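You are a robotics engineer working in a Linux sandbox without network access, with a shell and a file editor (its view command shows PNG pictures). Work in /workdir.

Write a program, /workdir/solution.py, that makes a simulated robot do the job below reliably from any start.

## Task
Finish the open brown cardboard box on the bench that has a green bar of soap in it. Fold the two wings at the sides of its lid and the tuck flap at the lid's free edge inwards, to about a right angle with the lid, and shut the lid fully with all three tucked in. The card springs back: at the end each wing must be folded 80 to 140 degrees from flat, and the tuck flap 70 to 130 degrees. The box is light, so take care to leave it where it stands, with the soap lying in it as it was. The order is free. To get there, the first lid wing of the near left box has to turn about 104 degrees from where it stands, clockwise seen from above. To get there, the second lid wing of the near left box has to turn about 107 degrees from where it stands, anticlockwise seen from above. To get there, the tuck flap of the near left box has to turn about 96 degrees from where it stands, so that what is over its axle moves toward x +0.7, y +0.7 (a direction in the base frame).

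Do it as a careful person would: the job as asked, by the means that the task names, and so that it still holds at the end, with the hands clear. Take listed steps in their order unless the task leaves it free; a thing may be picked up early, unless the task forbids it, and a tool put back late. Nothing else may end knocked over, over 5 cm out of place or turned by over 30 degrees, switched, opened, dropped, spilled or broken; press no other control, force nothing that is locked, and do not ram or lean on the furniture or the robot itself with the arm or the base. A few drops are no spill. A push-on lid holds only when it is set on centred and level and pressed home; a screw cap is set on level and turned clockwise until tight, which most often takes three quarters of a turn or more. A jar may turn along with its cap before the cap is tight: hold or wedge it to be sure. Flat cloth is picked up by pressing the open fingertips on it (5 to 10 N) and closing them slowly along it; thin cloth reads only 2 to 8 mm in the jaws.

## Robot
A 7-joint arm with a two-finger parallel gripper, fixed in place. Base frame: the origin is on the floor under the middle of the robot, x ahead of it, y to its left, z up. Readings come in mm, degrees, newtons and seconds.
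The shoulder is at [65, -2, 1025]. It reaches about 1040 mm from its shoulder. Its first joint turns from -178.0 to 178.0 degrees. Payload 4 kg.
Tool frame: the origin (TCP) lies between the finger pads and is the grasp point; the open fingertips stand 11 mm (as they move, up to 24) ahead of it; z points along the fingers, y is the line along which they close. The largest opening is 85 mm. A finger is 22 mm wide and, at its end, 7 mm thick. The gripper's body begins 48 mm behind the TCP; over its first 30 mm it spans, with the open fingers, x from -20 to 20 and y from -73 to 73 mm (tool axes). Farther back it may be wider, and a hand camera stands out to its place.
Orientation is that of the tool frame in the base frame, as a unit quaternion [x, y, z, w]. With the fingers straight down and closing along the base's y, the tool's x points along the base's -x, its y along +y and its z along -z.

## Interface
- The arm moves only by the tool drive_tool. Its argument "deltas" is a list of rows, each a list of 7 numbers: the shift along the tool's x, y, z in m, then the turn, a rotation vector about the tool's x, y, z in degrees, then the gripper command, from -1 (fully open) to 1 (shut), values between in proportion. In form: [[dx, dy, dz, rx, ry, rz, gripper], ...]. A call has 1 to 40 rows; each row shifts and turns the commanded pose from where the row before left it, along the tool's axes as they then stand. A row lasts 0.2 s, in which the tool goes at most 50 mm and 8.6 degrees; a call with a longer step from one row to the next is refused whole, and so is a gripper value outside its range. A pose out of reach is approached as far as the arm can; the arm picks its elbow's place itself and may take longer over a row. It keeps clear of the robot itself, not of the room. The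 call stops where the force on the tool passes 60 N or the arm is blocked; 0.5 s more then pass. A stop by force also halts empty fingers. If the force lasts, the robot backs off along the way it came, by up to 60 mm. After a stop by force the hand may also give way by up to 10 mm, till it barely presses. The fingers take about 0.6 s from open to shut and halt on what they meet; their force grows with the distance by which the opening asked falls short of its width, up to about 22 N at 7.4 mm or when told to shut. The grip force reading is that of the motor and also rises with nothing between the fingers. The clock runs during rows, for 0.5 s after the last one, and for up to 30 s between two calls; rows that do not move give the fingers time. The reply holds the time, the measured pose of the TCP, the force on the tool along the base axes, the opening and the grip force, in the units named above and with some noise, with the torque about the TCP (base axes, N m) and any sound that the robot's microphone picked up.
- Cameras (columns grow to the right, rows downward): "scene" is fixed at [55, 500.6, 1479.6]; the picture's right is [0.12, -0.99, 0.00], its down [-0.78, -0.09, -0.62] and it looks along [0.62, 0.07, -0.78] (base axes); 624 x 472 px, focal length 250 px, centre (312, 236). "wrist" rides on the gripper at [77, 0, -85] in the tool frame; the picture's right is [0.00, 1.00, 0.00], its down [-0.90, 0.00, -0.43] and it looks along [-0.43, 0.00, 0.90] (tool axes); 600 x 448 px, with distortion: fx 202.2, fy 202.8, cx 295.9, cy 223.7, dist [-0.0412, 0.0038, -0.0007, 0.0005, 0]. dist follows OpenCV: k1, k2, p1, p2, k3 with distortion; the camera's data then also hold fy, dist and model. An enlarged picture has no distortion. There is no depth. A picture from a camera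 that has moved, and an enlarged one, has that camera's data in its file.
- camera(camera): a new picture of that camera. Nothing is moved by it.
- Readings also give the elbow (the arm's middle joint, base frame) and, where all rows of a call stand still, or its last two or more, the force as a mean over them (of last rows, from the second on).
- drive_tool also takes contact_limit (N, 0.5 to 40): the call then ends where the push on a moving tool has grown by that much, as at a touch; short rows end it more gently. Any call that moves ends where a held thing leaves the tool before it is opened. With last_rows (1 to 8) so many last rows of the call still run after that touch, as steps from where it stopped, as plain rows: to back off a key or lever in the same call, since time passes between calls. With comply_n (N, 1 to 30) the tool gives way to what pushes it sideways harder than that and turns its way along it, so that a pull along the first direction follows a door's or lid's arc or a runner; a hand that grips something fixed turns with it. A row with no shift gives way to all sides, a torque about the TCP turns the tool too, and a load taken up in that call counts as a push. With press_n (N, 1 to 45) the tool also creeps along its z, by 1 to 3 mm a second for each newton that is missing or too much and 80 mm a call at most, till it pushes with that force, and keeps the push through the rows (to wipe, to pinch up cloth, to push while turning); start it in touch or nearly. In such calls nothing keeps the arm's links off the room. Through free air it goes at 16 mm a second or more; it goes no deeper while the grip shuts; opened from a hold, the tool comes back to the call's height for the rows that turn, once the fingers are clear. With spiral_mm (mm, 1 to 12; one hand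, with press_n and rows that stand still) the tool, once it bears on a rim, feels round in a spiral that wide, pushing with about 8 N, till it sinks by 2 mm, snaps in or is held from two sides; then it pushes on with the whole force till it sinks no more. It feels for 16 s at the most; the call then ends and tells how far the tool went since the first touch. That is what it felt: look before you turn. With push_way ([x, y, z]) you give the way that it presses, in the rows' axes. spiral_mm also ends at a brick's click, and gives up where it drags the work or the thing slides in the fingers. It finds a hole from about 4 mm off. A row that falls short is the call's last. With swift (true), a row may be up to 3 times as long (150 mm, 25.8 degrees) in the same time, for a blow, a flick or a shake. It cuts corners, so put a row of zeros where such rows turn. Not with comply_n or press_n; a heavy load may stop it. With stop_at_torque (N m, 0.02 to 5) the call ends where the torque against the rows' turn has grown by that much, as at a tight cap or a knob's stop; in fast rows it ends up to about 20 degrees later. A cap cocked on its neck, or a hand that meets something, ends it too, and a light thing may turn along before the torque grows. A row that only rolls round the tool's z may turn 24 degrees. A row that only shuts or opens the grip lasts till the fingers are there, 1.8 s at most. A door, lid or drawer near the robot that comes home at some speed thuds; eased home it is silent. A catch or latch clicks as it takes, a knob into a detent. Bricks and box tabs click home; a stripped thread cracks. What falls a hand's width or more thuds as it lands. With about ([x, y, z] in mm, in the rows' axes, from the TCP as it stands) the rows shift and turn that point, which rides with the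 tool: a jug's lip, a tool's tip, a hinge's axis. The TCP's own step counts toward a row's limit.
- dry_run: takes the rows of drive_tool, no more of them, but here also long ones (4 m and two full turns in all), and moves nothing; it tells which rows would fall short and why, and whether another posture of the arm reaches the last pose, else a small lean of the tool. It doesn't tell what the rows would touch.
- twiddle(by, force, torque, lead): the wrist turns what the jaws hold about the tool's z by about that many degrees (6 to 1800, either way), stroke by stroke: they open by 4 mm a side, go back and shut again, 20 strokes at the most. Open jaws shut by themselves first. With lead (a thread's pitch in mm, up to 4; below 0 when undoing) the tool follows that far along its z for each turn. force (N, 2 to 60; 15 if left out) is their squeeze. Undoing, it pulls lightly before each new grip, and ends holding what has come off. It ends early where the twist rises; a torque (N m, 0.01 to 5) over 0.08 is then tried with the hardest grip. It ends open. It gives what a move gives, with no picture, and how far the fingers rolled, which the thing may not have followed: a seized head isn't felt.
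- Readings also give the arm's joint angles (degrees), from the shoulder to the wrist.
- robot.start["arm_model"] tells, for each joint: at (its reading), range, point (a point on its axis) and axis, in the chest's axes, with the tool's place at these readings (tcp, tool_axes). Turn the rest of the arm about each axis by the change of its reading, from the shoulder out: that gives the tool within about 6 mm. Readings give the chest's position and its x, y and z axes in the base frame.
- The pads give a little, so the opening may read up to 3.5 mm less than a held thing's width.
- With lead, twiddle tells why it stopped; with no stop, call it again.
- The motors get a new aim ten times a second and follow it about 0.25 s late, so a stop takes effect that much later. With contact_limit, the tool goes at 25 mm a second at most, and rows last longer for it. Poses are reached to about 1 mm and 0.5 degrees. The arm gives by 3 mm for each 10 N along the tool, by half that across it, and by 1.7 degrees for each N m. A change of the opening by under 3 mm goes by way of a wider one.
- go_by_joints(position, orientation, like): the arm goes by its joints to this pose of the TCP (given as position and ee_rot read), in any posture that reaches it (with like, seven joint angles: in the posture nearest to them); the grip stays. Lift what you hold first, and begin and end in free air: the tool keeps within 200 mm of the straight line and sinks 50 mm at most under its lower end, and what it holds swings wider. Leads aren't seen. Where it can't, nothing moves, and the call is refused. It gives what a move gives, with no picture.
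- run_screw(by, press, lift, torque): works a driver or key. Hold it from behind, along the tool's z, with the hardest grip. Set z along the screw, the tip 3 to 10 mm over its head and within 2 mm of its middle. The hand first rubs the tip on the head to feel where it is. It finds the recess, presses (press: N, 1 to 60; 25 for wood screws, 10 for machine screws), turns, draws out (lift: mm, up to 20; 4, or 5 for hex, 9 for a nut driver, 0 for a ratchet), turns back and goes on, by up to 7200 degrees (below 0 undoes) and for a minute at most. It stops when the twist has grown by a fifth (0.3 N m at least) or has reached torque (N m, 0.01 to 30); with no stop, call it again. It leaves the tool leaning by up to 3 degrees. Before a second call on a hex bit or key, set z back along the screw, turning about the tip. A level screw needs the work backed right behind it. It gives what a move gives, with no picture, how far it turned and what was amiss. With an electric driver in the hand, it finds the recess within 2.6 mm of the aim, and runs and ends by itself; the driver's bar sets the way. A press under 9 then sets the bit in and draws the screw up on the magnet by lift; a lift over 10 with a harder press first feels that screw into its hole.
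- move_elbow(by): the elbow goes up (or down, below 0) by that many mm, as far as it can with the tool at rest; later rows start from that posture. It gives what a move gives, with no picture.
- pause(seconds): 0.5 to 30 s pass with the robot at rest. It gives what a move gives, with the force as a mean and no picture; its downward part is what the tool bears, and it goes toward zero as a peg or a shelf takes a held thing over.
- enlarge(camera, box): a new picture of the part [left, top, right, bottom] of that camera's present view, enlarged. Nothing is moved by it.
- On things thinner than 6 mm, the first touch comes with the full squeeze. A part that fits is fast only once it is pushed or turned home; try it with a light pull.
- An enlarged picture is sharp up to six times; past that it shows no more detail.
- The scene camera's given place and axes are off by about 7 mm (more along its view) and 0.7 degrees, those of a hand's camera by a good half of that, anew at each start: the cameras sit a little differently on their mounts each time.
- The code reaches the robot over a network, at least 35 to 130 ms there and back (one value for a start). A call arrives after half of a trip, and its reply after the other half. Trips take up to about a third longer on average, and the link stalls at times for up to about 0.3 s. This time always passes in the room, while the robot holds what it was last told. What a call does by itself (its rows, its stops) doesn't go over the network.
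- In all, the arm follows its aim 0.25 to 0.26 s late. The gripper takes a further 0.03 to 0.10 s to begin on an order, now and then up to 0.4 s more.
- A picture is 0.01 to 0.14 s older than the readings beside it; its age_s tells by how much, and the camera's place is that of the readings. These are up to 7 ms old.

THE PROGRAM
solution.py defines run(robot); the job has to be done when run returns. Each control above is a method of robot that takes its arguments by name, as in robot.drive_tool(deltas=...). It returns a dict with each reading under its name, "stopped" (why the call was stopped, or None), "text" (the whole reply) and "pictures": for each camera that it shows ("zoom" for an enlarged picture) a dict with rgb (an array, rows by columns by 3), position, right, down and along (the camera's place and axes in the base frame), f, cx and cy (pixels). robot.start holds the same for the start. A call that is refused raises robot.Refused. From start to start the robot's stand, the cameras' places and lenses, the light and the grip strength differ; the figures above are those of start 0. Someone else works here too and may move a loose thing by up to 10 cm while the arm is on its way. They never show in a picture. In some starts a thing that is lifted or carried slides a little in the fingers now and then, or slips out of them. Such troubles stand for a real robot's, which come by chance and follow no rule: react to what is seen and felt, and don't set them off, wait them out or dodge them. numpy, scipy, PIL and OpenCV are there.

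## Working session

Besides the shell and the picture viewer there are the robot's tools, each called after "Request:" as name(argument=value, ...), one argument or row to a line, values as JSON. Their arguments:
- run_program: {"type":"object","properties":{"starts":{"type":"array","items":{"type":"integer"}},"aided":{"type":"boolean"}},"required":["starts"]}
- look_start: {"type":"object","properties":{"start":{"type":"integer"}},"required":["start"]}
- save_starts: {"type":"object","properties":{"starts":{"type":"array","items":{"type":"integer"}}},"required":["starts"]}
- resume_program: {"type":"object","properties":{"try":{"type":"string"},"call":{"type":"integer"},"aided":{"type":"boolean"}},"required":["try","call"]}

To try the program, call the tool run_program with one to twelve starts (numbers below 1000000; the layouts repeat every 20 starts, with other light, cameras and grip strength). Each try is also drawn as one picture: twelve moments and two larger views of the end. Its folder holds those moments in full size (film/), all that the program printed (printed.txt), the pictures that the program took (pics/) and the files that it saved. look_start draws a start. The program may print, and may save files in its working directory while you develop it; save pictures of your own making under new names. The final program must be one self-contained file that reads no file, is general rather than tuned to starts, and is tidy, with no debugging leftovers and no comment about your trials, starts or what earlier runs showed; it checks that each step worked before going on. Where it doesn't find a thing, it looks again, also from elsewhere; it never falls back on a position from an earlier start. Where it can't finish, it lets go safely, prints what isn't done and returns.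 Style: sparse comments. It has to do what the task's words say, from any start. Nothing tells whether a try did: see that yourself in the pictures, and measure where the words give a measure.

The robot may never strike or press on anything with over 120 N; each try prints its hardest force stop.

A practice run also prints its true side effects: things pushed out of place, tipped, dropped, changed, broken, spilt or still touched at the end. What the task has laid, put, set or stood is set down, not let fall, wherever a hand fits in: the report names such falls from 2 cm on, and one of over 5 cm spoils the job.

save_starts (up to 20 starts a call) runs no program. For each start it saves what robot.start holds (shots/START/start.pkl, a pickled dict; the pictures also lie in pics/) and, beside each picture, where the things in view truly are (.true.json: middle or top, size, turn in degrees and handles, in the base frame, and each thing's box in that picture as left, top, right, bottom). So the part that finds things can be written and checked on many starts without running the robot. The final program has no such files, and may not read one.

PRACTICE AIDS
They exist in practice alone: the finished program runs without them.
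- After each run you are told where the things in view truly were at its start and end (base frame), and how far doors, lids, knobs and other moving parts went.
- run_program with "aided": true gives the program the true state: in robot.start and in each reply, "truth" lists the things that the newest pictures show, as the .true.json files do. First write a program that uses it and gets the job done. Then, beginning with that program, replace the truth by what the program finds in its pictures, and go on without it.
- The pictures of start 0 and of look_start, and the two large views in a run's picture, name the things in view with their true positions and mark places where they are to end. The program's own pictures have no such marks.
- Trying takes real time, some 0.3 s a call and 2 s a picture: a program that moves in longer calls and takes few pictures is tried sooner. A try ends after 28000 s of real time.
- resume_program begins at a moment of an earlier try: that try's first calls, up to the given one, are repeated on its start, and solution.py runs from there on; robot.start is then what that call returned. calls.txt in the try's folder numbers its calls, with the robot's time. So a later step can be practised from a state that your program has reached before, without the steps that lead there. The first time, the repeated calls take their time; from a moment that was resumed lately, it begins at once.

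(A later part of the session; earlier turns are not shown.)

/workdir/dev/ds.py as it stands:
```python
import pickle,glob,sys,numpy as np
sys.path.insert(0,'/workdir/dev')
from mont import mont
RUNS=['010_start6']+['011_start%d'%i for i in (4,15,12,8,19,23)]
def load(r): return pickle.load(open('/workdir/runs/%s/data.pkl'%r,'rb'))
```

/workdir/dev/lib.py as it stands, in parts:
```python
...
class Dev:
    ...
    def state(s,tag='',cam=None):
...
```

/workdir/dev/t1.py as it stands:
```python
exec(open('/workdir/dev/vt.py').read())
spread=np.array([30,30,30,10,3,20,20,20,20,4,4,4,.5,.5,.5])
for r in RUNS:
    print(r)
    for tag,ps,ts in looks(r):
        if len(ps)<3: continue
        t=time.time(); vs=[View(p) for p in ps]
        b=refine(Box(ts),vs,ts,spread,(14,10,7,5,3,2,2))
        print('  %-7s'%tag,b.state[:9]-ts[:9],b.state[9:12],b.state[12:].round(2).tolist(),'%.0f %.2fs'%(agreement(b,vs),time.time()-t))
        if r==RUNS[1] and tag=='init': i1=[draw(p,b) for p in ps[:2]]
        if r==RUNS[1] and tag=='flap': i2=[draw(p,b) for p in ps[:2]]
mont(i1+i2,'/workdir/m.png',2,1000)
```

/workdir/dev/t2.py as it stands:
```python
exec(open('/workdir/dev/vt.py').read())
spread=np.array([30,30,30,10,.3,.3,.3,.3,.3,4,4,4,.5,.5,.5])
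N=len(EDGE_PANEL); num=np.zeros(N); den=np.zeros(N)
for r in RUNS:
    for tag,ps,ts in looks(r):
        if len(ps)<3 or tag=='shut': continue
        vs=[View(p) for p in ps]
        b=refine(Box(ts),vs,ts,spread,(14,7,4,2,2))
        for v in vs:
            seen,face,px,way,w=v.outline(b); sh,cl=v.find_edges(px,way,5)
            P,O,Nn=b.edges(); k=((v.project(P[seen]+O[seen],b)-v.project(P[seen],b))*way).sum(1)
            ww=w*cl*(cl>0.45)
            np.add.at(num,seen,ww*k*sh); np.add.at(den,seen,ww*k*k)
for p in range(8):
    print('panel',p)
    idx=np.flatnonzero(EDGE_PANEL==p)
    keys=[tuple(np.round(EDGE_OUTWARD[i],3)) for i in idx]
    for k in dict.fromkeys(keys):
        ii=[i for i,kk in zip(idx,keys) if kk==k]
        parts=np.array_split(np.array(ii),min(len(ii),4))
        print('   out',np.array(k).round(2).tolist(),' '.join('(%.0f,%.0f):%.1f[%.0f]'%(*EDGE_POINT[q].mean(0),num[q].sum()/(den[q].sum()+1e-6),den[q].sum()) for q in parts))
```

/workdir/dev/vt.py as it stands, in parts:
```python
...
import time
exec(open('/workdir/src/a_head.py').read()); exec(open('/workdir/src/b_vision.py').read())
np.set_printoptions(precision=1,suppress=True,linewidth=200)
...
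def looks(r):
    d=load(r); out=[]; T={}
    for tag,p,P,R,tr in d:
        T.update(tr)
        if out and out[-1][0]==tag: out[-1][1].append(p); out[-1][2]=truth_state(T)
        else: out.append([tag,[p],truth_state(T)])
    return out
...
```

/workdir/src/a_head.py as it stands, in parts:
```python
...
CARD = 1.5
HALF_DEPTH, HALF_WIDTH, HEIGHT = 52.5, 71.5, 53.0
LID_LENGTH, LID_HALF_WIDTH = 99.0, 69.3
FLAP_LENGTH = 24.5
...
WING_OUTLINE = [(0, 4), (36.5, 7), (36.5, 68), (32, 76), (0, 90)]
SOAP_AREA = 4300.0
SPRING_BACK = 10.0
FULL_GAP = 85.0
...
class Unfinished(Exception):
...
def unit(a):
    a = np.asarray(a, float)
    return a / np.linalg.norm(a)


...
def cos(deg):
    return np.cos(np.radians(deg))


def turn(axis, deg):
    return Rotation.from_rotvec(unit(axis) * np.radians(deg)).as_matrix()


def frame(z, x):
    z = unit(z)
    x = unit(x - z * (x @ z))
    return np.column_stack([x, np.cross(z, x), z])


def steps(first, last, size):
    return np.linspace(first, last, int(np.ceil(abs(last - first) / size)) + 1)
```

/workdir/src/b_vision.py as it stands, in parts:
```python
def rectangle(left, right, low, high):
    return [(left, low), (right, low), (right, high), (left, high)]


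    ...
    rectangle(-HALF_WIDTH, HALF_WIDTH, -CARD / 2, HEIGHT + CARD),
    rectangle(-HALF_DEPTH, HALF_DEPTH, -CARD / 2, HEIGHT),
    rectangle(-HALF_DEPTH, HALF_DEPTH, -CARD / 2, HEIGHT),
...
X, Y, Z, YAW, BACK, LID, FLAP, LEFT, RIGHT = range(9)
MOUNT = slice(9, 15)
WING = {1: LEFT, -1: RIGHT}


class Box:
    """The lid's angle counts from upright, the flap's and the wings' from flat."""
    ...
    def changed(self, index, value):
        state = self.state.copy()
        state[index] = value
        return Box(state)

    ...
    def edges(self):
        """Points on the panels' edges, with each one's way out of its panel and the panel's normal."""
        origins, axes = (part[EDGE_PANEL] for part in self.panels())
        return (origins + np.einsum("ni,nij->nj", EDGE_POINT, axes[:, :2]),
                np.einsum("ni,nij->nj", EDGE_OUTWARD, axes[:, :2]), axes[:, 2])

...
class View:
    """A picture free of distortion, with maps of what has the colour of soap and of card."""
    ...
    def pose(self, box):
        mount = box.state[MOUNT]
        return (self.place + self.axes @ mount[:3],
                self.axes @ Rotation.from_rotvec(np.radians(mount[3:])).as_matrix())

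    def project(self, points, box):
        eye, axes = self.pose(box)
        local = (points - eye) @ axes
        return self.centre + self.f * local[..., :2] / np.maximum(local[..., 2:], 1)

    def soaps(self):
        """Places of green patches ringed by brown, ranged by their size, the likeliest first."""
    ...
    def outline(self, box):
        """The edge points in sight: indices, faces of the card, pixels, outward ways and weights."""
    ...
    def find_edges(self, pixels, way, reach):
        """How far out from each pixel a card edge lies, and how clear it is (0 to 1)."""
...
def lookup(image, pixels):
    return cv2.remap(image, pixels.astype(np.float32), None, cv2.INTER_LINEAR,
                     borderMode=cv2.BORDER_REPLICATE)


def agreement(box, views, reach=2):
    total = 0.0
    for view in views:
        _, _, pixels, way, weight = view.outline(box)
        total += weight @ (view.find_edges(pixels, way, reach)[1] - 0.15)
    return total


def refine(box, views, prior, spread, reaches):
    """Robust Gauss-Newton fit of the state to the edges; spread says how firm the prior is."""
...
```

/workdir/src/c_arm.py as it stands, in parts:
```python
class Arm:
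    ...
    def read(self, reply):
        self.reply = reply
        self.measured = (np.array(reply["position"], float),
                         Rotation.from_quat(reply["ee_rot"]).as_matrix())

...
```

```bash
cd /workdir && python3 - <<'E'
import re
s=open('/workdir/src/a_head.py').read()
s=re.sub(r"FLAP_OUTLINE = .*","FLAP_OUTLINE = [(-72, 0), (72, 0), (71, 18), (67, FLAP_LENGTH), (-67, FLAP_LENGTH), (-71, 18)]",s)
s=re.sub(r"WING_OUTLINE = .*","WING_OUTLINE = [(0, 6), (36, 13), (36, 69), (32, 76.5), (0, 90.8)]",s)
s=s.replace("99.0, 69.3","99.0, 69.5")
open('/workdir/src/a_head.py','w').write(s)
s=open('/workdir/src/b_vision.py').read()
s=s.replace("rectangle(-HALF_DEPTH, HALF_DEPTH, -CARD / 2, HEIGHT),","rectangle(-HALF_DEPTH - CARD / 2, HALF_DEPTH + CARD / 2, -CARD / 2, HEIGHT),")
open('/workdir/src/b_vision.py','w').write(s)
E
python3 dev/t2.py | cut -c1-130; python3 dev/t1.py | head -28
```

```text
panel 0
   out [0.0, -1.0] (-53,-1):0.0[0] (-16,-1):-1.7[0] (20,-1):0.1[0] (55,-1):0.8[0]
   out [1.0, -0.0] (72,8):-0.2[29] (72,23):-0.3[38] (72,35):-0.3[48] (72,48):-0.4[53]
   out [0.0, 1.0] (53,54):0.0[72] (16,54):-0.2[61] (-20,54):0.3[61] (-55,54):1.0[61]
   out [-1.0, -0.0] (-72,46):-0.2[53] (-72,31):-0.2[35] (-72,18):-0.4[24] (-72,6):-0.4[13]
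panel 1
   out [0.0, -1.0] (-39,-1):-0.5[99] (-10,-1):-0.2[95] (16,-1):-0.3[70] (41,-1):-0.6[51]
   out [1.0, -0.0] (53,8):0.0[191] (53,22):-0.1[220] (53,34):-0.1[300] (53,47):-0.2[292]
   out [0.0, 1.0] (39,53):-0.3[311] (10,53):-0.2[304] (-16,53):-0.1[241] (-41,53):-0.2[182]
   out [-1.0, -0.0] (-53,45):-0.3[203] (-53,30):0.0[109] (-53,18):-0.1[98] (-53,5):-0.6[74]
panel 2
   out [0.0, -1.0] (-39,-1):-0.6[89] (-10,-1):-0.2[92] (16,-1):-0.1[68] (41,-1):-0.5[44]
   out [1.0, -0.0] (53,8):0.1[191] (53,22):0.0[206] (53,34):0.1[271] (53,47):-0.0[263]
   out [0.0, 1.0] (39,53):-0.1[321] (10,53):0.0[307] (-16,53):-0.0[248] (-41,53):-0.2[206]
   out [-1.0, -0.0] (-53,45):-0.2[198] (-53,30):0.0[108] (-53,18):-0.1[97] (-53,5):-0.5[73]
panel 3
   out [0.0, -1.0] (-53,-1):0.0[0] (-16,-1):0.0[0] (20,-1):0.0[0] (55,-1):0.0[0]
   out [1.0, -0.0] (72,8):0.2[58] (72,22):0.1[52] (72,34):-0.1[58] (72,47):-0.5[80]
   out [0.0, 1.0] (53,53):-2.0[14] (16,53):0.0[0] (-20,53):-3.8[0] (-55,53):-2.4[11]
   out [-1.0, -0.0] (-72,45):-0.3[102] (-72,30):-0.0[49] (-72,18):0.1[44] (-72,5):0.1[36]
panel 4
   out [0.0, -1.0] (-51,0):0.2[7] (-14,0):0.0[0] (20,0):0.0[0] (53,0):0.4[9]
   out [1.0, -0.0] (70,12):0.2[282] (70,37):0.3[307] (70,62):0.4[428] (70,87):0.6[605]
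   out [0.0, 1.0] (51,99):0.1[363] (14,99):0.1[339] (-20,99):-0.2[312] (-53,99):-0.1[348]
   out [-1.0, -0.0] (-70,87):0.5[538] (-70,62):0.3[344] (-70,37):0.2[246] (-70,12):0.2[263]
panel 5
   out [0.0, -1.0] (-54,0):0.2[658] (-18,0):0.1[577] (18,0):0.3[557] (54,0):0.3[617]
   out [1.0, 0.06] (72,2):-0.2[194] (72,7):0.0[206] (71,11):0.1[214] (71,16):-0.4[220]
   out [0.85, 0.52] (69,21):-0.1[236]
   out [0.0, 1.0] (49,24):0.2[1531] (14,24):0.1[1313] (-18,24):0.1[1217] (-51,24):0.1[1361]
   out [-0.85, 0.52] (-69,21):-0.0[252]
   out [-1.0, 0.06] (-71,16):-0.3[228] (-71,11):0.2[220] (-72,7):0.1[208] (-72,2):-0.1[199]
panel 6
   out [0.19, -0.98] (6,7):-0.0[88] (16,9):0.1[60] (24,11):0.2[62] (32,12):0.0[62]
   out [1.0, -0.0] (36,21):-0.2[208] (36,37):-0.1[255] (36,51):-0.1[219] (36,63):-0.1[244]
   out [0.88, 0.47] (35,71):-0.1[76] (33,75):-0.3[77]
   out [0.41, 0.91] (28,78):-0.2[144] (20,82):-0.0[135] (12,85):-0.0[123] (4,89):-0.1[117]
   out [-1.0, -0.0] (0,79):0.2[633] (0,56):0.3[425] (0,36):0.3[347] (0,16):0.4[284]
panel 7
   out [0.19, -0.98] (6,7):-0.0[113] (16,9):-0.0[87] (24,11):0.0[91] (32,12):-0.2[90]
   out [1.0, -0.0] (36,21):-0.3[335] (36,37):-0.3[407] (36,51):-0.2[350] (36,63):-0.2[394]
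   out [0.88, 0.47] (35,71):-0.2[124] (33,75):-0.3[130]
   out [0.41, 0.91] (28,78):-0.2[217] (20,82):-0.0[211] (12,85):0.0[199] (4,89):-0.0[184]
   out [-1.0, -0.0] (0,79):0.1[468] (0,56):0.1[306] (0,36):0.2[253] (0,16):0.3[206]
010_start6
  init    [ 0.2  0.1  0.1 -0.3 -0.7  0.1 -1.6 -1.  -0.4] [-1.1 -3.8  1.8] [0.06, -0.02, -0.26] 442 0.64s
  wing1   [ 0.1 -0.8  2.4 -0.3 -0.5  0.1 -1.6  0.  -0.7] [ 0.7 -2.6  0.7] [0.09, -0.39, -0.06] 481 0.78s
  wing-1  [-0.  -0.3 -1.4  0.3 -0.8 -0.  -1.5 -0.5 -0.2] [-2.9 -3.4  4.3] [0.36, 0.4, -0.36] 459 0.76s
  pre     [-0.2  0.2  0.3 -0.6 -0.7  0.2 -1.9 -0.3 -0.6] [-1.3 -2.5  3.1] [0.32, 0.06, -0.32] 434 0.48s
  flap    [-0.  -0.1 -2.8 -0.5 -0.4 -0.2 -1.6 -0.6 -1.4] [-0.7 -5.3  5.3] [0.21, -0.04, -0.35] 485 0.44s
  shut    [ -0.9  -2.2   0.4  -1.    5.1   1.1 -29.2   7.9  11. ] [ 0.6 -7.9 15.5] [0.12, -0.18, 0.17] 398 0.47s
011_start4
  init    [ 0.7 -0.4  0.2 -0.6 -0.7  0.2 -1.5 -0.8 -1. ] [-2.4  0.4  1.3] [-0.32, -0.19, -0.11] 483 0.49s
  wing1   [ 0.8 -0.6  1.3 -0.8 -0.6  0.3 -1.7 -0.2 -1.2] [-2.   0.6  0.7] [-0.36, -0.16, -0.36] 507 0.51s
  wing-1  [ 0.3 -1.1 -0.1  0.2 -0.9  0.1 -1.5 -0.5 -0.4] [-4.3  2.3  2.9] [0.06, 0.23, -0.39] 483 0.46s
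  pre     [-0.1 -1.  -0.3 -0.9 -0.5  0.3 -2.2  0.  -0.8] [-2.3  2.3  3. ] [0.2, -0.18, -0.27] 475 0.43s
  flap    [-0.2 -1.   0.3 -0.9 -0.4 -0.2 -1.6 -0.5 -1.1] [-2.5  1.2  2.6] [-0.06, -0.17, -0.21] 517 0.48s
  shut    [ -1.5  -2.4   1.7  -1.1   3.2  -0.7 -31.7   2.9   2.2] [-2.1 -5.8  8.9] [-1.04, -0.22, -0.1] 448 0.50s
011_start15
  init    [-0.3  0.8  0.4 -0.2 -0.8  0.1 -1.6 -1.  -0.5] [-5.9 -1.8  3.1] [0.04, 0.04, 0.32] 478 0.51s
  wing1   [-0.5  0.4  1.1 -0.9 -0.3 -0.1 -1.7  0.2 -1.6] [-4.4 -1.1  2.6] [0.11, -0.33, 0.53] 502 0.48s
  wing-1  [-0.9 -0.1  1.7  0.5 -0.4 -0.  -1.1 -0.4 -0.3] [-7.5  0.6  3.1] [0.31, 0.32, 0.14] 479 0.45s
  pre     [ 0.2 -0.3 -0.2 -0.7 -0.6  0.2 -2.  -0.4 -0.6] [-5.9  0.1  4.6] [0.52, 0.05, 0.33] 473 0.57s
  flap    [ 0.   0.3  0.9 -0.7 -0.3 -0.2 -1.8 -0.9 -0.7] [-5.6 -0.2  4.1] [0.34, -0.0, 0.36] 515 0.48s
  shut    [ -1.   -0.3   1.5  -0.5   0.1  -1.7 -45.5  -3.   -1.3] [-4.2 -3.   5.1] [-0.08, -0.18, -0.0] 516 0.49s
011_start12
  init    [ 0.4 -0.2  1.4 -0.2 -1.   0.1 -1.6 -1.  -0.5] [-1.1  5.3  1.2] [-0.05, -0.04, -0.1] 454 0.49s
  wing1   [ 0.8 -1.3  2.3 -0.2 -0.4  0.1 -1.7  0.  -1.2] [0.2 6.6 0.7] [0.05, -0.22, -0.13] 476 0.47s
  wing-1  [ 0.5 -0.2  1.8  0.  -0.6 -0.  -1.3 -0.5 -0.6] [-2.2  7.4  2.1] [0.37, 0.12, -0.15] 447 0.43s
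  pre     [ 0.6 -0.4 -0.3 -0.4 -0.8  0.2 -1.8 -0.1 -1. ] [-0.5  6.3  3.3] [0.36, -0.12, -0.17] 455 0.51s
  flap    [ 0.6 -0.6 -0.7 -0.5 -0.4 -0.1 -0.4 -0.5 -0.9] [0.  4.8 4. ] [0.22, -0.21, -0.08] 503 0.49s
  shut    [  0.5  -0.4   2.5  -0.5  -0.1  -1.8 -47.1  -3.4  -0.3] [-0.3  4.1  3.2] [-0.16, -0.15, -0.16] 523 0.50s
```

```bash
cd /workdir && cat >> src/b_vision.py <<'E'


def search(view, soap, guess, ranges):
    """The box's place and yaw around the soap that best match the card's outline in the view."""
    scale = view.f / np.linalg.norm(soap - view.place)
    card = cv2.GaussianBlur(np.ascontiguousarray(view.maps[..., 3]), (0, 0), 3 * scale)
    near = np.arange(-24, 25, 6)
    shifts = np.array([(k - 1) * (soap - view.place) + [x, y, 0] for k in ranges for x in near for y in near])
    best, most = None, -np.inf
    for yaw in range(0, 360, 5):
        box = guess.changed([X, Y, Z, YAW], [*(soap - SOAP_HEIGHT * W), yaw])
        seen, _, _, way, weight = view.outline(box)
        if len(seen):
            pixels = view.project(box.edges()[0][seen] + shifts[:, None], box)
            scores = (lookup(card, pixels - 4 * scale * way) - lookup(card, pixels + 4 * scale * way)) @ weight
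            if scores.max() > most:
                best, most = box.changed([X, Y, Z], box.origin + shifts[scores.argmax()]), scores.max()
    return best


def scan(box, views, index, angles):
    """The angle of one crease that agrees best with the views."""
    scores = [agreement(box.changed(index, angle), views, 3) - 0.02 * abs(angle - box.state[index])
              for angle in angles]
    return box.changed(index, angles[np.argmax(scores)])


def quality(box, views):
    """The share of the expected edges that the worst view shows."""
    shares = []
    for view in views:
        _, _, pixels, way, weight = view.outline(box)
        shares.append(weight @ (view.find_edges(pixels, way, 3)[1] > 0.1) / (weight.sum() + 10))
    return min(shares)
E
sed -i 's/^SOAP_AREA = 4300.0/SOAP_AREA, SOAP_HEIGHT = 4300.0, 20.0/' src/a_head.py
cat > dev/t3.py <<'E'
exec(open('/workdir/dev/vt.py').read())
import json
for s in range(20):
    d=pickle.load(open('shots/%d/start.pkl'%s,'rb'))
    tj=json.load(open(glob.glob('shots/%d/**/*scene*.true.json'%s,recursive=True)[0]))
    th=tj['things'] if isinstance(tj,dict) else tj
    b=[t for t in th if t['name'].startswith('lid of the near')][0]
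    ctr=np.array(b['pivot'])+[37,37,-33]
    print(s,[(x-ctr).round() for x in View(d['pictures']['scene']).soaps()],'| wrist',[(x-ctr).round() for x in View(d['pictures']['wrist']).soaps()])
for r in RUNS:
    L=looks(r); print(r)
    for tag,ps,ts in L[:2]+L[-2:-1]:
        v=View(ps[0]); so=v.soaps(); g=np.zeros(15)
        if tag=='flap': g[4:9]=ts[4:9]
        t=time.time(); b=search(v,so[0],Box(g),np.arange(.88,1.13,.04))
        print('  ',tag,[(x-ts[:3]-[0,0,20]).round() for x in so],b.state[:4]-ts[:4],'%.1fs'%(time.time()-t),end=' ')
        sp=np.array([30,30,30,10,1,15,10,10,10]+[.01]*6)
        b=refine(b,[v],b.state,sp,(14,10,7,5,3,2) if tag!='over' else (6,4,3,2)); print(b.state[:9]-ts[:9],'%.2f'%quality(b,[v]))
E
python3 dev/t3.py
```

```text
0 [array([ 167.,  -43., -257.])] | wrist []
1 [array([  56.,  -27., -102.])] | wrist []
2 [array([ 59., -18., -64.])] | wrist []
3 [array([ 173.,  -37., -242.])] | wrist []
4 [array([ 24., -14., -50.])] | wrist []
5 [array([ 31., -33., -57.])] | wrist []
6 [array([ 193.,   -7., -264.])] | wrist []
7 [array([ 40.,  -1., -59.])] | wrist []
8 [array([ 175.,    1., -257.])] | wrist []
9 [array([ 25., -30., -62.])] | wrist []
10 [array([  61.,  -33., -103.])] | wrist []
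11 [array([ 137.,  -58., -165.])] | wrist []
12 [array([ 172.,  -96., -159.])] | wrist []
13 [array([ 41.,  -3., -93.])] | wrist []
14 [array([ 127.,  -62., -152.])] | wrist []
15 [array([ 67., -13., -86.])] | wrist []
16 [array([ 29., -12., -84.])] | wrist []
17 [array([  85.,  -39., -116.])] | wrist []
18 [array([ 177.,  -18., -257.])] | wrist []
19 [array([ 107.,  -39., -132.])] | wrist []
010_start6
   over [array([ -1.,  -3., -27.]), array([-1159.,   824.,  -487.])] [-0.9 -2.6  5.5  0. ] 2.8s [-1.5 -2.3  2.4 -0.6 -0.2  0.2 -3.7 -4.9 -3.9] 0.75
   init [array([ -1.,  -5., -11.])] [  0.5  -2.8   1.4 180. ] 2.7s [ -0.6  -3.1   3.7 179.5  -0.6   7.3  -0.6  -6.   -3. ] 0.68
   flap [array([ -1.,  -5., -11.])] [-5.9 -3.2  1.7 -1. ] 2.9s [-1.2 -3.6  4.9 -0.8  0.1 -0.4  3.7 -1.3 -0.7] 0.95
011_start4
   over [array([  5.,  -1., -15.])] [ 4.8 -0.9  0.6  0. ] 2.7s [ 5.1 -0.9  0.1 -0.6 -0.1  0.5 -2.9 -5.3 -5.4] 0.76
   init [array([  5.,  -3., -11.])] [  6.1  -1.    1.  180. ] 3.1s [  5.3  -1.    0.4 179.3   0.9   7.9  -4.5  -6.   -3. ] 0.70
   flap [array([  4.,  -3., -11.])] [ 5.5 -1.5  1.8 -1. ] 2.6s [ 4.2 -1.6  2.1 -1.1 -0.2 -0.6  2.  -0.8 -0.6] 0.97
011_start15
   over [array([  2.,  -4., -20.])] [ 1.9 -4.2 -4.   0. ] 2.1s [ 1.7 -3.8  2.2  0.1 -0.1  1.5 -1.1 -6.4 -5.2] 0.69
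   init [array([ 2., -5., -9.])] [  3.8  -3.1   3.2 180. ] 2.4s [  3.4  -2.9   3.4 180.    0.2   8.2  -4.7  -6.   -3. ] 0.69
   flap [array([  3.,  -5., -11.])] [ 4.6 -3.   1.9 -1. ] 2.6s [ 3.6 -3.1  4.6 -0.4  0.2 -0.4  1.6 -0.3 -1.4] 0.96
011_start12
   over [array([  6.,   2., -20.]), array([-1036.,   755.,  -409.])] [ 5.7  1.6 -3.8  0. ] 1.8s [ 5.6  1.8 -0.4 -0.4 -0.2  1.9 -1.2 -6.5 -5.4] 0.65
   init [array([  5.,   1., -16.])] [ 6.1  2.1 -3.1  0. ] 2.2s [ 5.4  2.7 -0.5 -0.4 -0.7 -0.1 37.4 -2.7 -2.1] 0.95
   flap [array([  5.,   1., -15.])] [ 5.9  2.2 -2.7 -1. ] 2.6s [ 4.9  2.4  0.9 -0.4 -0.2 -0.3  3.2 -1.2 -0.4] 0.96
011_start8
   over [array([ -7.,  -1., -45.]), array([-2422.,  1590., -1423.])] [ -6.2  -0.4 -10.6   0. ] 2.5s [-7.1  0.2 -7.8  0.2 -0.2  0.5 -3.6 -5.  -4.5] 0.76
   init [array([-10.,  -4., -20.])] [ -7.6  -2.   -7.3 180. ] 2.5s [ -8.   -1.7  -4.4 180.1  -1.2   6.5   1.3  -6.   -3. ] 0.70
   flap [array([ -8.,  -3., -19.])] [-12.6  -1.8  -6.4   0. ] 2.3s [-7.6 -2.  -2.7  0.3 -0.1 -0.1  3.1 -0.9 -0.7] 0.96
011_start19
   over [array([  2.,   6., -17.])] [ 1.8  5.4 -1.5  0. ] 2.4s [ 1.7  5.6  3.7 -0.2 -0.1  3.1  0.6 -7.1 -6.5] 0.64
   init [array([  2.,   5., -11.])] [3.  6.6 1.3 0. ] 2.5s [ 2.3  7.1  3.3 -0.2 -0.9  0.  37.4 -2.4 -2.1] 0.96
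   flap [array([  2.,   5., -11.])] [3.4 6.  1.8 1. ] 2.0s [ 2.4  6.1  4.8  0.  -0.2 -0.2  2.9 -1.2 -0.6] 0.96
011_start23
   over [array([ -1.,  -3., -19.]), array([-1008.,   710.,  -372.])] [-1.2 -2.4 -3.4  0. ] 1.7s [-1.3 -2.3  1.6 -0.  -0.2  0.6 -3.5 -5.3 -4.5] 0.75
   init [array([ -1.,  -4., -10.])] [  0.5  -2.    2.1 180. ] 2.2s [ -1.   -2.4   3.5 180.   -0.7   7.2  -0.6  -6.   -3. ] 0.68
   flap [array([  0.,  -4., -11.])] [-4.5 -2.1  1.6  0. ] 2.1s [-0.1 -2.4  4.5 -0.1  0.  -0.3  1.2 -0.9 -0.8] 0.96
```

```bash
cd /workdir && cat runs/011_start12/log.txt | cut -c1-260 | head -12; python3 - <<'E'
import pickle
d=pickle.load(open('/workdir/shots/3/start.pkl','rb'))
print(d['arm_model']); print([k for k in d]); print(d['pictures']['wrist'].keys())
E
tail -5 runs/011_start12/calls.txt | cut -c1-200
```

```text
over [46.9, 33.4, 20.9, 68.3, -13.7, 66.4, 9.2] [-8.0, 6.0, 3.0, 4.0, 90.0] [601.0, 389.0, 721.0] 45.0 Fz 0.5 84.9  
init [-8.0, 6.0, 3.0, 4.0, 90.0] [601.0, 389.0, 721.0] 45.0 Fz -0.1 84.9  
grip [-8.0, 6.0, 3.0, 4.0, 90.0] [601.0, 389.0, 721.0] 45.0 Fz 0.6 5.0  
turned [-7.8, 119.6, 3.0, 2.5, 89.9] [602.0, 387.0, 721.0] 46.0 Fz 0.4 5.0  
wing1 view1 [42.5, 69.5, 7.0, 7.7, -2.7, 117.5, 13.0] slack 27 [-7.6, 107.5, 3.0, 2.6, 89.3] [601.0, 387.0, 721.0] 46.0 Fz -0.5 85.2  REACH
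wing1 [-7.6, 107.5, 3.0, 2.6, 89.3] [601.0, 387.0, 721.0] 46.0 Fz 0.8 85.2  
grip [-7.6, 107.5, 3.0, 2.6, 89.3] [601.0, 387.0, 721.0] 46.0 Fz -0.8 5.1  
turned [-7.6, 108.4, 120.7, 2.5, 89.9] [600.0, 386.0, 721.0] 46.0 Fz -0.4 5.1  
wing-1 view-1 [31.1, 71.8, 5.2, 2.1, -1.5, 117.6, 18.9] slack 1 [-7.6, 108.5, 108.9, 2.6, 89.6] [600.0, 386.0, 721.0] 46.0 Fz 0.3 85.4  REACH
wing-1 [-7.6, 108.5, 108.9, 2.6, 89.6] [600.0, 386.0, 721.0] 46.0 Fz -0.6 85.4  
fgrip [-7.6, 108.6, 108.9, 2.6, 89.7] [600.0, 386.0, 721.0] 46.0 Fz 0.8 3.3  
pre [-11.6, 108.7, 109.1, 26.7, 87.7] [599.0, 386.0, 721.0] 46.0 Fz 1.7 1.5  
{'at': [-38.15, 23.78, -63.06, 89.18, 21.38, 80.24, 153.42], 'range': [[-175.0, 175.0], [-126.0, 126.0], [-175.0, 175.0], [2.0, 145.0], [-175.0, 175.0], [-117.0, 117.0], [-175.0, 175.0]], 'point': [[60.0, 0.0, -128.4], [56.7, -4.2, 0.0], [119.4, -61.6, 192.5], [183.8, -108.5, 387.3], [365.2, -11.1, 354.3], [458.4, 35.9, 336.3], [458.4, 36.0, 168.9]], 'axis': [[0.0, 0.0, 1.0], [0.6177, 0.7864, 0.0], [-0.317, 0.249, -0.9151], [-0.3617, 0.8602, 0.3594], [-0.8811, -0.4414, 0.1696], [-0.4479, 0.8941, 0.0001], [0.0001, -0.0001, 1.0]], 'slides': [False, False, False, False, False, False, False], 'tcp': [458.3, 36.0, 26.8], 'tool_axes': [[-1.0, -0.0004, 0.0001], [-0.0004, 1.0, 0.0001], [-0.0001, 0.0001, -1.0]]}
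['stopped', 'text', 'clock', 'position', 'ee_rot', 'wrist_force', 'torque', 'finger_gap', 'grip_force', 'joint angles', 'elbow', 'chest position', 'chest axes', 'pictures', 'arm_model']
dict_keys(['position', 'right', 'down', 'along', 'f', 'cx', 'cy', 'fy', 'dist', 'model', 'age_s', 'rgb'])
67 112.9 s enlarge
68 115.9 s drive_tool
69 116.0 s enlarge
70 121.2 s drive_tool
71 121.2 s enlarge
```

```bash
cd /workdir && cat > src/c_arm.py <<'E'


class Arm:
    """Takes the tool through poses (position, axes) in the base frame."""

    def __init__(self, robot):
        self.robot = robot
        self.read(robot.start)
        self.p, self.R = self.measured
        self.gap = FULL_GAP
        model = robot.start["arm_model"]
        joints = np.array(model["point"])
        self.shoulder = np.array(robot.start["chest position"]) + joints[0] * [1, 1, 0]
        self.upper, self.fore = np.linalg.norm(joints[[3, 5]] - joints[[1, 3]], axis=1)
        self.hand = np.linalg.norm(model["tcp"] - joints[5])
        self.wrist_limit = model["range"][5][1]

    def read(self, reply):
        self.stopped = reply["stopped"]
        self.measured = (np.array(reply["position"], float),
                         Rotation.from_quat(reply["ee_rot"]).as_matrix())

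    def reaches(self, p, R):
        """Whether arm and wrist, with the elbow up, have some play left at this pose."""
        chord = p - self.hand * R[:, 2] - self.shoulder
        length = np.linalg.norm(chord)
        if length > self.upper + self.fore - 8:
            return False
        droop = np.arccos(min(1, (self.fore ** 2 + length ** 2 - self.upper ** 2) / (2 * self.fore * length)))
        forearm = turn(np.cross(W, chord), np.degrees(droop)) @ unit(chord)
        return forearm @ R[:, 2] > cos(self.wrist_limit - 5)

    def outward(self, p):
        return unit((p - self.shoulder) * [1, 1, 0])

    def within_reach(self, p, R, pivot=None):
        """Leans the hand toward the robot about pivot, then draws it in, till the pose can be reached."""
        pivot = p if pivot is None else pivot
        out = self.outward(p)
        lean = turn(np.cross(out, W), 1)
        for _ in range(25):
            if not self.reaches(p, R):
                p, R = pivot + lean @ (p - pivot), lean @ R
        for _ in range(100):
            if not self.reaches(p, R):
                p = p - 10 * self.outward(p)
        return p, R

    def move(self, poses, gap=None, mm=40.0, deg=8.0, hold=0, limit=None):
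        """Returns False where a touch or the arm's reach ended the move early."""
        if gap is not None:
            self.gap = gap
        grip = 1 - 2 * self.gap / FULL_GAP
        rows, p, R = [], self.p, self.R
        for goal, axes in poses:
            shift = goal - p
            spin = Rotation.from_matrix(R.T @ axes).as_rotvec()
            n = int(max(np.linalg.norm(shift) / mm, np.degrees(np.linalg.norm(spin)) / deg)) + 1
            for _ in range(n):
                rows.append([*(R.T @ shift / n / 1000).tolist(), *np.degrees(spin / n).tolist(), grip])
                R = R @ Rotation.from_rotvec(spin / n).as_matrix()
            p = goal
        rows += [[0.0] * 6 + [grip]] * hold
        options = {"contact_limit": limit} if limit else {}
        for i in range(0, len(rows), 40):
            reply = self.robot.drive_tool(deltas=rows[i:i + 40], **options)
            self.read(reply)
            if self.stopped or "out of reach" in reply["text"]:
                self.p, self.R = self.measured
                return False
        # Rows are relative, so the pose they start from is kept near the measured one.
        spin = Rotation.from_matrix(R.T @ self.measured[1]).as_rotvec()
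        self.p = (p + self.measured[0]) / 2
        self.R = R @ Rotation.from_rotvec(spin / 2).as_matrix()
        return True

    def set_gap(self, gap):
        return self.move([], gap, hold=2)

    def rise(self, by):
        return self.move([self.within_reach(self.p + by * W, self.R)], mm=15)

    def travel(self, p, R, floor, gap):
        """Crosses to a pose above the height floor, the camera swinging round the outer side."""
        out = self.outward(p)
        for _ in range(3):
            start, end = (np.append(q[:2], max(q[2], floor)) for q in (self.p, p))
            a, b = (np.degrees(np.arctan2(np.cross(out, M[:, 0])[2], out @ M[:, 0])) for M in (self.R, R))
            lean = turn(W, -a) @ self.R
            spin = Rotation.from_matrix(lean.T @ turn(W, -b) @ R).as_rotvec()
            count = max(np.linalg.norm(end - start) / 38, abs(b - a) / 7, 1)
            poses = [self.within_reach(start + k * (end - start),
                                       turn(W, a + k * (b - a)) @ lean @ Rotation.from_rotvec(k * spin).as_matrix())
                     for k in steps(0, 1, 1 / count)]
            if self.move(poses + [(p, R)], gap, hold=1):
                return True
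            if self.stopped:
                raise Unfinished(f"the arm was stopped on its way ({self.stopped})")
        return False

    def swing_to(self, p, R):
        """Goes to a pose by the joints, ending with the elbow up and the last joint mid-range."""
        out = self.outward(p)
        like = [float(np.degrees(np.arctan2(out[1], out[0]))), 40, 0, 50, 0, 90, 0]
        try:
            self.read(self.robot.go_by_joints(
                position=p.tolist(), orientation=Rotation.from_matrix(R).as_quat().tolist(), like=like))
            self.p, self.R = self.measured
        except self.robot.Refused:
            self.travel(p, R, min(p[2], self.p[2]), FULL_GAP)
E
python3 - <<'E'
s=open('/workdir/src/b_vision.py').read()
a=s.index('def scan(box'); b=s.index('def quality(')
s=s[:a]+'''def scan(box, views, index, angles):
    """Turns one crease to the angle that agrees best with the views, where that is clearly better."""
    trials = [box.changed(index, angle) for angle in angles]
    scores = [agreement(trial, views) for trial in trials]
    return trials[np.argmax(scores)] if max(scores) > agreement(box, views) + 3 else box


def measure(box, views, calibrated):
    """Fits the box to the views. Once calibrated, its height and the camera's mount are kept."""
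    free = 0.01 if calibrated else 1
    spread = np.array([30, 30, 30 * free, 10, 1.5, 20, 10, 10, 10] + [4 * free] * 3 + [0.4 * free] * 3)
    prior = box.state.copy()
    prior[BACK] = 0
    for reaches in ((24, 18, 14, 10, 7, 5, 3), (6, 4, 3)):
        box = refine(box, views, prior, spread, reaches)
        before = box.state
        for index, angles in CREASE_ANGLES.items():
            box = scan(box, views, index, angles)
        prior[LID:RIGHT + 1] = box.state[LID:RIGHT + 1]
        if np.abs(box.state - before).max() < 6:
            break
    return refine(box, views, prior, spread, (5, 3, 2, 2))


def locate(view, soap, guess, calibrated):
    """The box around a soap, from one view from above; the lid may be on either long side."""
    if calibrated:
        eye = view.pose(guess)[0]
        soap = eye + (soap - eye) * (guess.origin[2] + SOAP_HEIGHT - eye[2]) / (soap - eye)[2]
    box = search(view, soap, guess, [1] if calibrated else np.arange(0.85, 1.1, 0.04))
    boxes = [measure(box.changed(YAW, box.state[YAW] + flip), [view], calibrated) for flip in (0, 180)]
    return max(boxes, key=lambda trial: agreement(trial, [view]))


'''+s[b:]
s=s.replace("def agreement(box, views, reach=2):","def agreement(box, views):").replace("view.find_edges(pixels, way, reach)[1] - 0.15","view.find_edges(pixels, way, 3)[1] - 0.15")
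s=s.replace("WING = {1: LEFT, -1: RIGHT}\n","""WING = {1: LEFT, -1: RIGHT}
CREASE_ANGLES = {LID: np.arange(-26, 93, 2), FLAP: np.arange(-70, 170, 6),
                 LEFT: np.arange(-30, 170, 5), RIGHT: np.arange(-30, 170, 5)}
""")
open('/workdir/src/b_vision.py','w').write(s)
E
cat > dev/t4.py <<'E'
exec(open('/workdir/dev/vt.py').read())
rng=np.random.default_rng(0)
for r in RUNS[int(sys.argv[1])::2]:
    L=looks(r); print(r)
    tag,ps,ts=L[1]
    t=time.time(); v=View(ps[0]); b=locate(v,v.soaps()[0],Box(np.zeros(15)),False)
    def show(tag,b,ts,vs): 
        e=b.state[:9]-ts[:9]; e[3]=(e[3]+180)%360-180
        print('  %-7s'%tag,e,'q %.2f %.1fs'%(quality(b,vs),time.time()-t),flush=True)
    show('locate',b,ts,[v]); cal=False
    for tag,ps,ts in L[1:]:
        t=time.time(); vs=[View(p) for p in ps]
        if len(ps)==1:
            sp=np.array([30,30,.01,10]+[.01]*11); c=refine(b,vs,b.state,sp,(14,10,6,3)); print('  hover  ',c.state[:4]-b.state[:4],'q %.2f'%quality(c,vs)); continue
        b=measure(b,vs,cal); cal=True; show(tag,b,ts,vs)
E
(OMP_NUM_THREADS=1 python3 dev/t4.py 0 > /tmp/a.txt & OMP_NUM_THREADS=1 python3 dev/t4.py 1 > /tmp/b.txt; wait); cat /tmp/a.txt /tmp/b.txt
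```

```text
010_start6
  locate  [-0.5 -3.1  3.3 -0.5 -0.4 -0.1 -1.6 -1.  -1.8] q 0.96 12.3s
  init    [ 0.2  0.1  0.2 -0.3 -0.7  0.1 -1.6 -1.  -0.5] q 0.85 6.1s
  hover   [-0.8 -0.3  0.   0.1] q 0.89
  wing1   [ 0.  -0.3  0.6 -0.1 -0.6  0.1 -2.1 -0.4 -0.4] q 0.93 13.6s
  hover   [ 0.3 -0.7  0.  -0.1] q 0.94
  wing-1  [-0.2 -0.4  0.5  0.  -0.5  0.1 -1.3 -0.9 -0.8] q 0.94 11.8s
  pre     [ 0.1  0.3  0.4 -0.8 -1.2  0.3 -2.  -1.3 -1.1] q 0.89 7.0s
  flap    [-0.4 -0.4  0.3 -0.6 -0.9 -0.1  0.6 -2.1 -1.9] q 0.89 11.5s
  shut    [ -0.2   0.5   0.7  -0.6  -1.2  -2.5  41.9 -12.1 -38.5] q 0.90 11.5s
011_start15
  locate  [ 3.6 -3.6  3.9  0.1 -0.  -0.3 -1.7 -2.8 -3. ] q 0.97 8.1s
  init    [-0.3  0.8  0.5 -0.1 -0.8  0.1 -1.6 -1.  -0.5] q 0.87 6.5s
  hover   [-0.8 -0.7  0.   0.1] q 0.92
  wing1   [-0.7  0.7  0.4 -0.6 -0.4  0.  -1.6  0.2 -1. ] q 0.89 11.8s
  hover   [ 0.2 -0.5  0.  -0. ] q 0.92
  wing-1  [ 0.1  0.1  0.4  0.3 -0.4 -0.  -1.4 -0.6 -0.7] q 0.91 12.2s
  pre     [ 0.2 -0.3  0.4 -0.6 -0.6  0.4 -2.1 -0.7 -0.8] q 0.87 6.3s
  flap    [ 0.   0.5  0.4 -0.4 -0.8 -0.1 -2.  -2.3 -1.3] q 0.91 11.7s
  shut    [ -0.3   0.2   0.5  -0.5  -1.7  -2.8 -37.7 -38.2 -34.5] q 0.90 11.3s
011_start8
  locate  [-7.7 -2.3 -4.3  0.2 -0.7 -0.1 -1.8 -1.8 -2.2] q 0.97 7.5s
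  init    [ 0.4  0.5 -0.4  0.1 -0.8  0.1 -1.6 -0.9 -0.7] q 0.87 6.1s
  hover   [-0.6 -0.4  0.   0. ] q 0.87
  wing1   [ 0.7  0.7 -0.5  0.2 -0.7  0.  -1.9 -0.4 -0.7] q 0.92 11.0s
  hover   [-0.5 -0.6  0.   0. ] q 0.96
  wing-1  [ 0.9  0.5 -0.3 -0.2 -0.2 -0.1 -1.1 -0.9 -0.6] q 0.96 10.0s
  pre     [ 0.9  0.3 -0.4 -0.1 -1.   0.4 -2.1 -1.  -0.8] q 0.87 6.0s
  flap    [ 0.5 -0.2 -0.2  0.1 -0.1 -0.2 -1.6 -2.4 -0.7] q 0.92 11.0s
  shut    [  0.9   0.3   0.1  -0.   -1.2  -2.3 -40.4 -37.  -37. ] q 0.92 10.7s
011_start23
  locate  [-0.8 -2.3  3.1  0.1 -0.2 -0.2 -2.1 -1.6 -2. ] q 0.97 9.0s
  init    [ 0.2  0.7 -0.4 -0.1 -0.4  0.  -1.8 -1.1 -0.8] q 0.86 5.7s
  hover   [-0.1 -0.3  0.   0.2] q 0.90
  wing1   [ 0.9  0.7 -0.3 -0.5 -0.9  0.  -1.6 -0.5  0.1] q 0.87 10.7s
  hover   [-0.3 -0.   0.   0. ] q 0.95
  wing-1  [ 0.5  1.2 -0.2  0.  -0.9 -0.  -1.6 -0.7 -1. ] q 0.95 10.3s
  pre     [ 1.2  0.9 -0.3 -0.4 -0.8  0.1 -1.4 -1.  -1.3] q 0.88 5.9s
  flap    [ 0.9  0.6 -0.1 -0.2 -0.5 -0.3 -1.3 -1.5 -1.5] q 0.90 10.8s
  shut    [ -0.    1.    0.3  -0.3  -1.1  -2.5 -31.1 -35.4 -36.3] q 0.92 9.9s
011_start4
  locate  [ 4.7 -1.3  0.5 -0.7  0.1 -0.7 -1.5 -3.1 -2.7] q 0.97 11.6s
  init    [ 0.7 -0.4  0.3 -0.6 -0.7  0.2 -1.5 -0.9 -1. ] q 0.87 5.9s
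  hover   [-0.7 -1.3  0.   0.1] q 0.91
  wing1   [ 0.8 -0.5  0.5 -1.1 -0.4  0.2 -2.4 -0.5 -2.1] q 0.90 12.3s
  hover   [ 0.5 -0.   0.   0. ] q 0.90
  wing-1  [ 1.  -0.9  0.1 -0.2 -0.6 -0.  -1.4 -0.8 -0.7] q 0.93 12.5s
  pre     [ 0.  -1.   0.4 -1.  -0.4  0.2 -2.1 -0.2 -1.1] q 0.91 6.1s
  flap    [-0.1 -1.   0.5 -1.1 -0.8 -0.2 -2.1 -1.2 -1.9] q 0.91 10.9s
  shut    [  0.1  -0.9   0.7  -1.   -1.1  -2.7  44.7 -38.7 -37. ] q 0.91 11.8s
011_start12
  locate  [ 5.7  2.2 -0.5 -0.3 -1.1 -0.1 -1.5 -1.3 -1.9] q 0.96 8.3s
  init    [ 0.4 -0.2  1.4 -0.2 -0.9  0.1 -1.6 -1.  -0.5] q 0.86 6.5s
  hover   [-0.4 -0.9  0.   0.1] q 0.91
  wing1   [ 0.8 -0.8  1.4 -0.2 -0.3  0.1 -2.  -0.1 -1.2] q 0.90 13.1s
  hover   [ 0.2 -0.5  0.   0.1] q 0.96
  wing-1  [ 1.2 -0.1  1.5 -0.1 -0.3 -0.2 -1.4 -0.6 -0.6] q 0.93 12.5s
  pre     [ 0.7 -0.5  1.4 -0.4 -0.8  0.2 -1.5 -0.9 -0.7] q 0.86 6.7s
  flap    [ 0.3 -0.5  1.4 -0.4 -0.9 -0.3  1.6 -1.9 -1.4] q 0.91 11.0s
  shut    [  0.6   0.3   1.7  -0.4  -1.5  -2.8 -48.6 -34.5 -36.1] q 0.86 11.5s
011_start19
  locate  [ 2.1  7.3  3.6 -0.2 -1.1  0.1 -1.7 -2.2 -1.6] q 0.96 7.6s
  init    [-0.2  0.9  0.2 -0.1 -1.1  0.1 -1.7 -1.3 -0.3] q 0.86 6.1s
  hover   [-0.  -0.4  0.   0.1] q 0.85
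  wing1   [-0.1  0.7  0.4 -0.7 -0.6  0.2 -1.9 -0.1 -0.5] q 0.89 10.2s
  hover   [-0.4 -0.1  0.  -0. ] q 0.94
  wing-1  [-0.  -0.1  0.1 -0.5 -0.2 -0.1 -1.2  0.4 -0.7] q 0.86 11.3s
  pre     [ 0.3 -0.5  0.2  0.1 -0.3  0.  -1.3 -0.7 -0.9] q 0.88 5.9s
  flap    [ 0.  -0.1  0.3  0.3 -0.6 -0.2 -0.3 -2.1 -0.7] q 0.90 10.4s
  shut    [ -0.5   0.9   0.5   0.2  -1.6  -2.8 -47.4 -33.5 -37.4] q 0.85 10.6s
```

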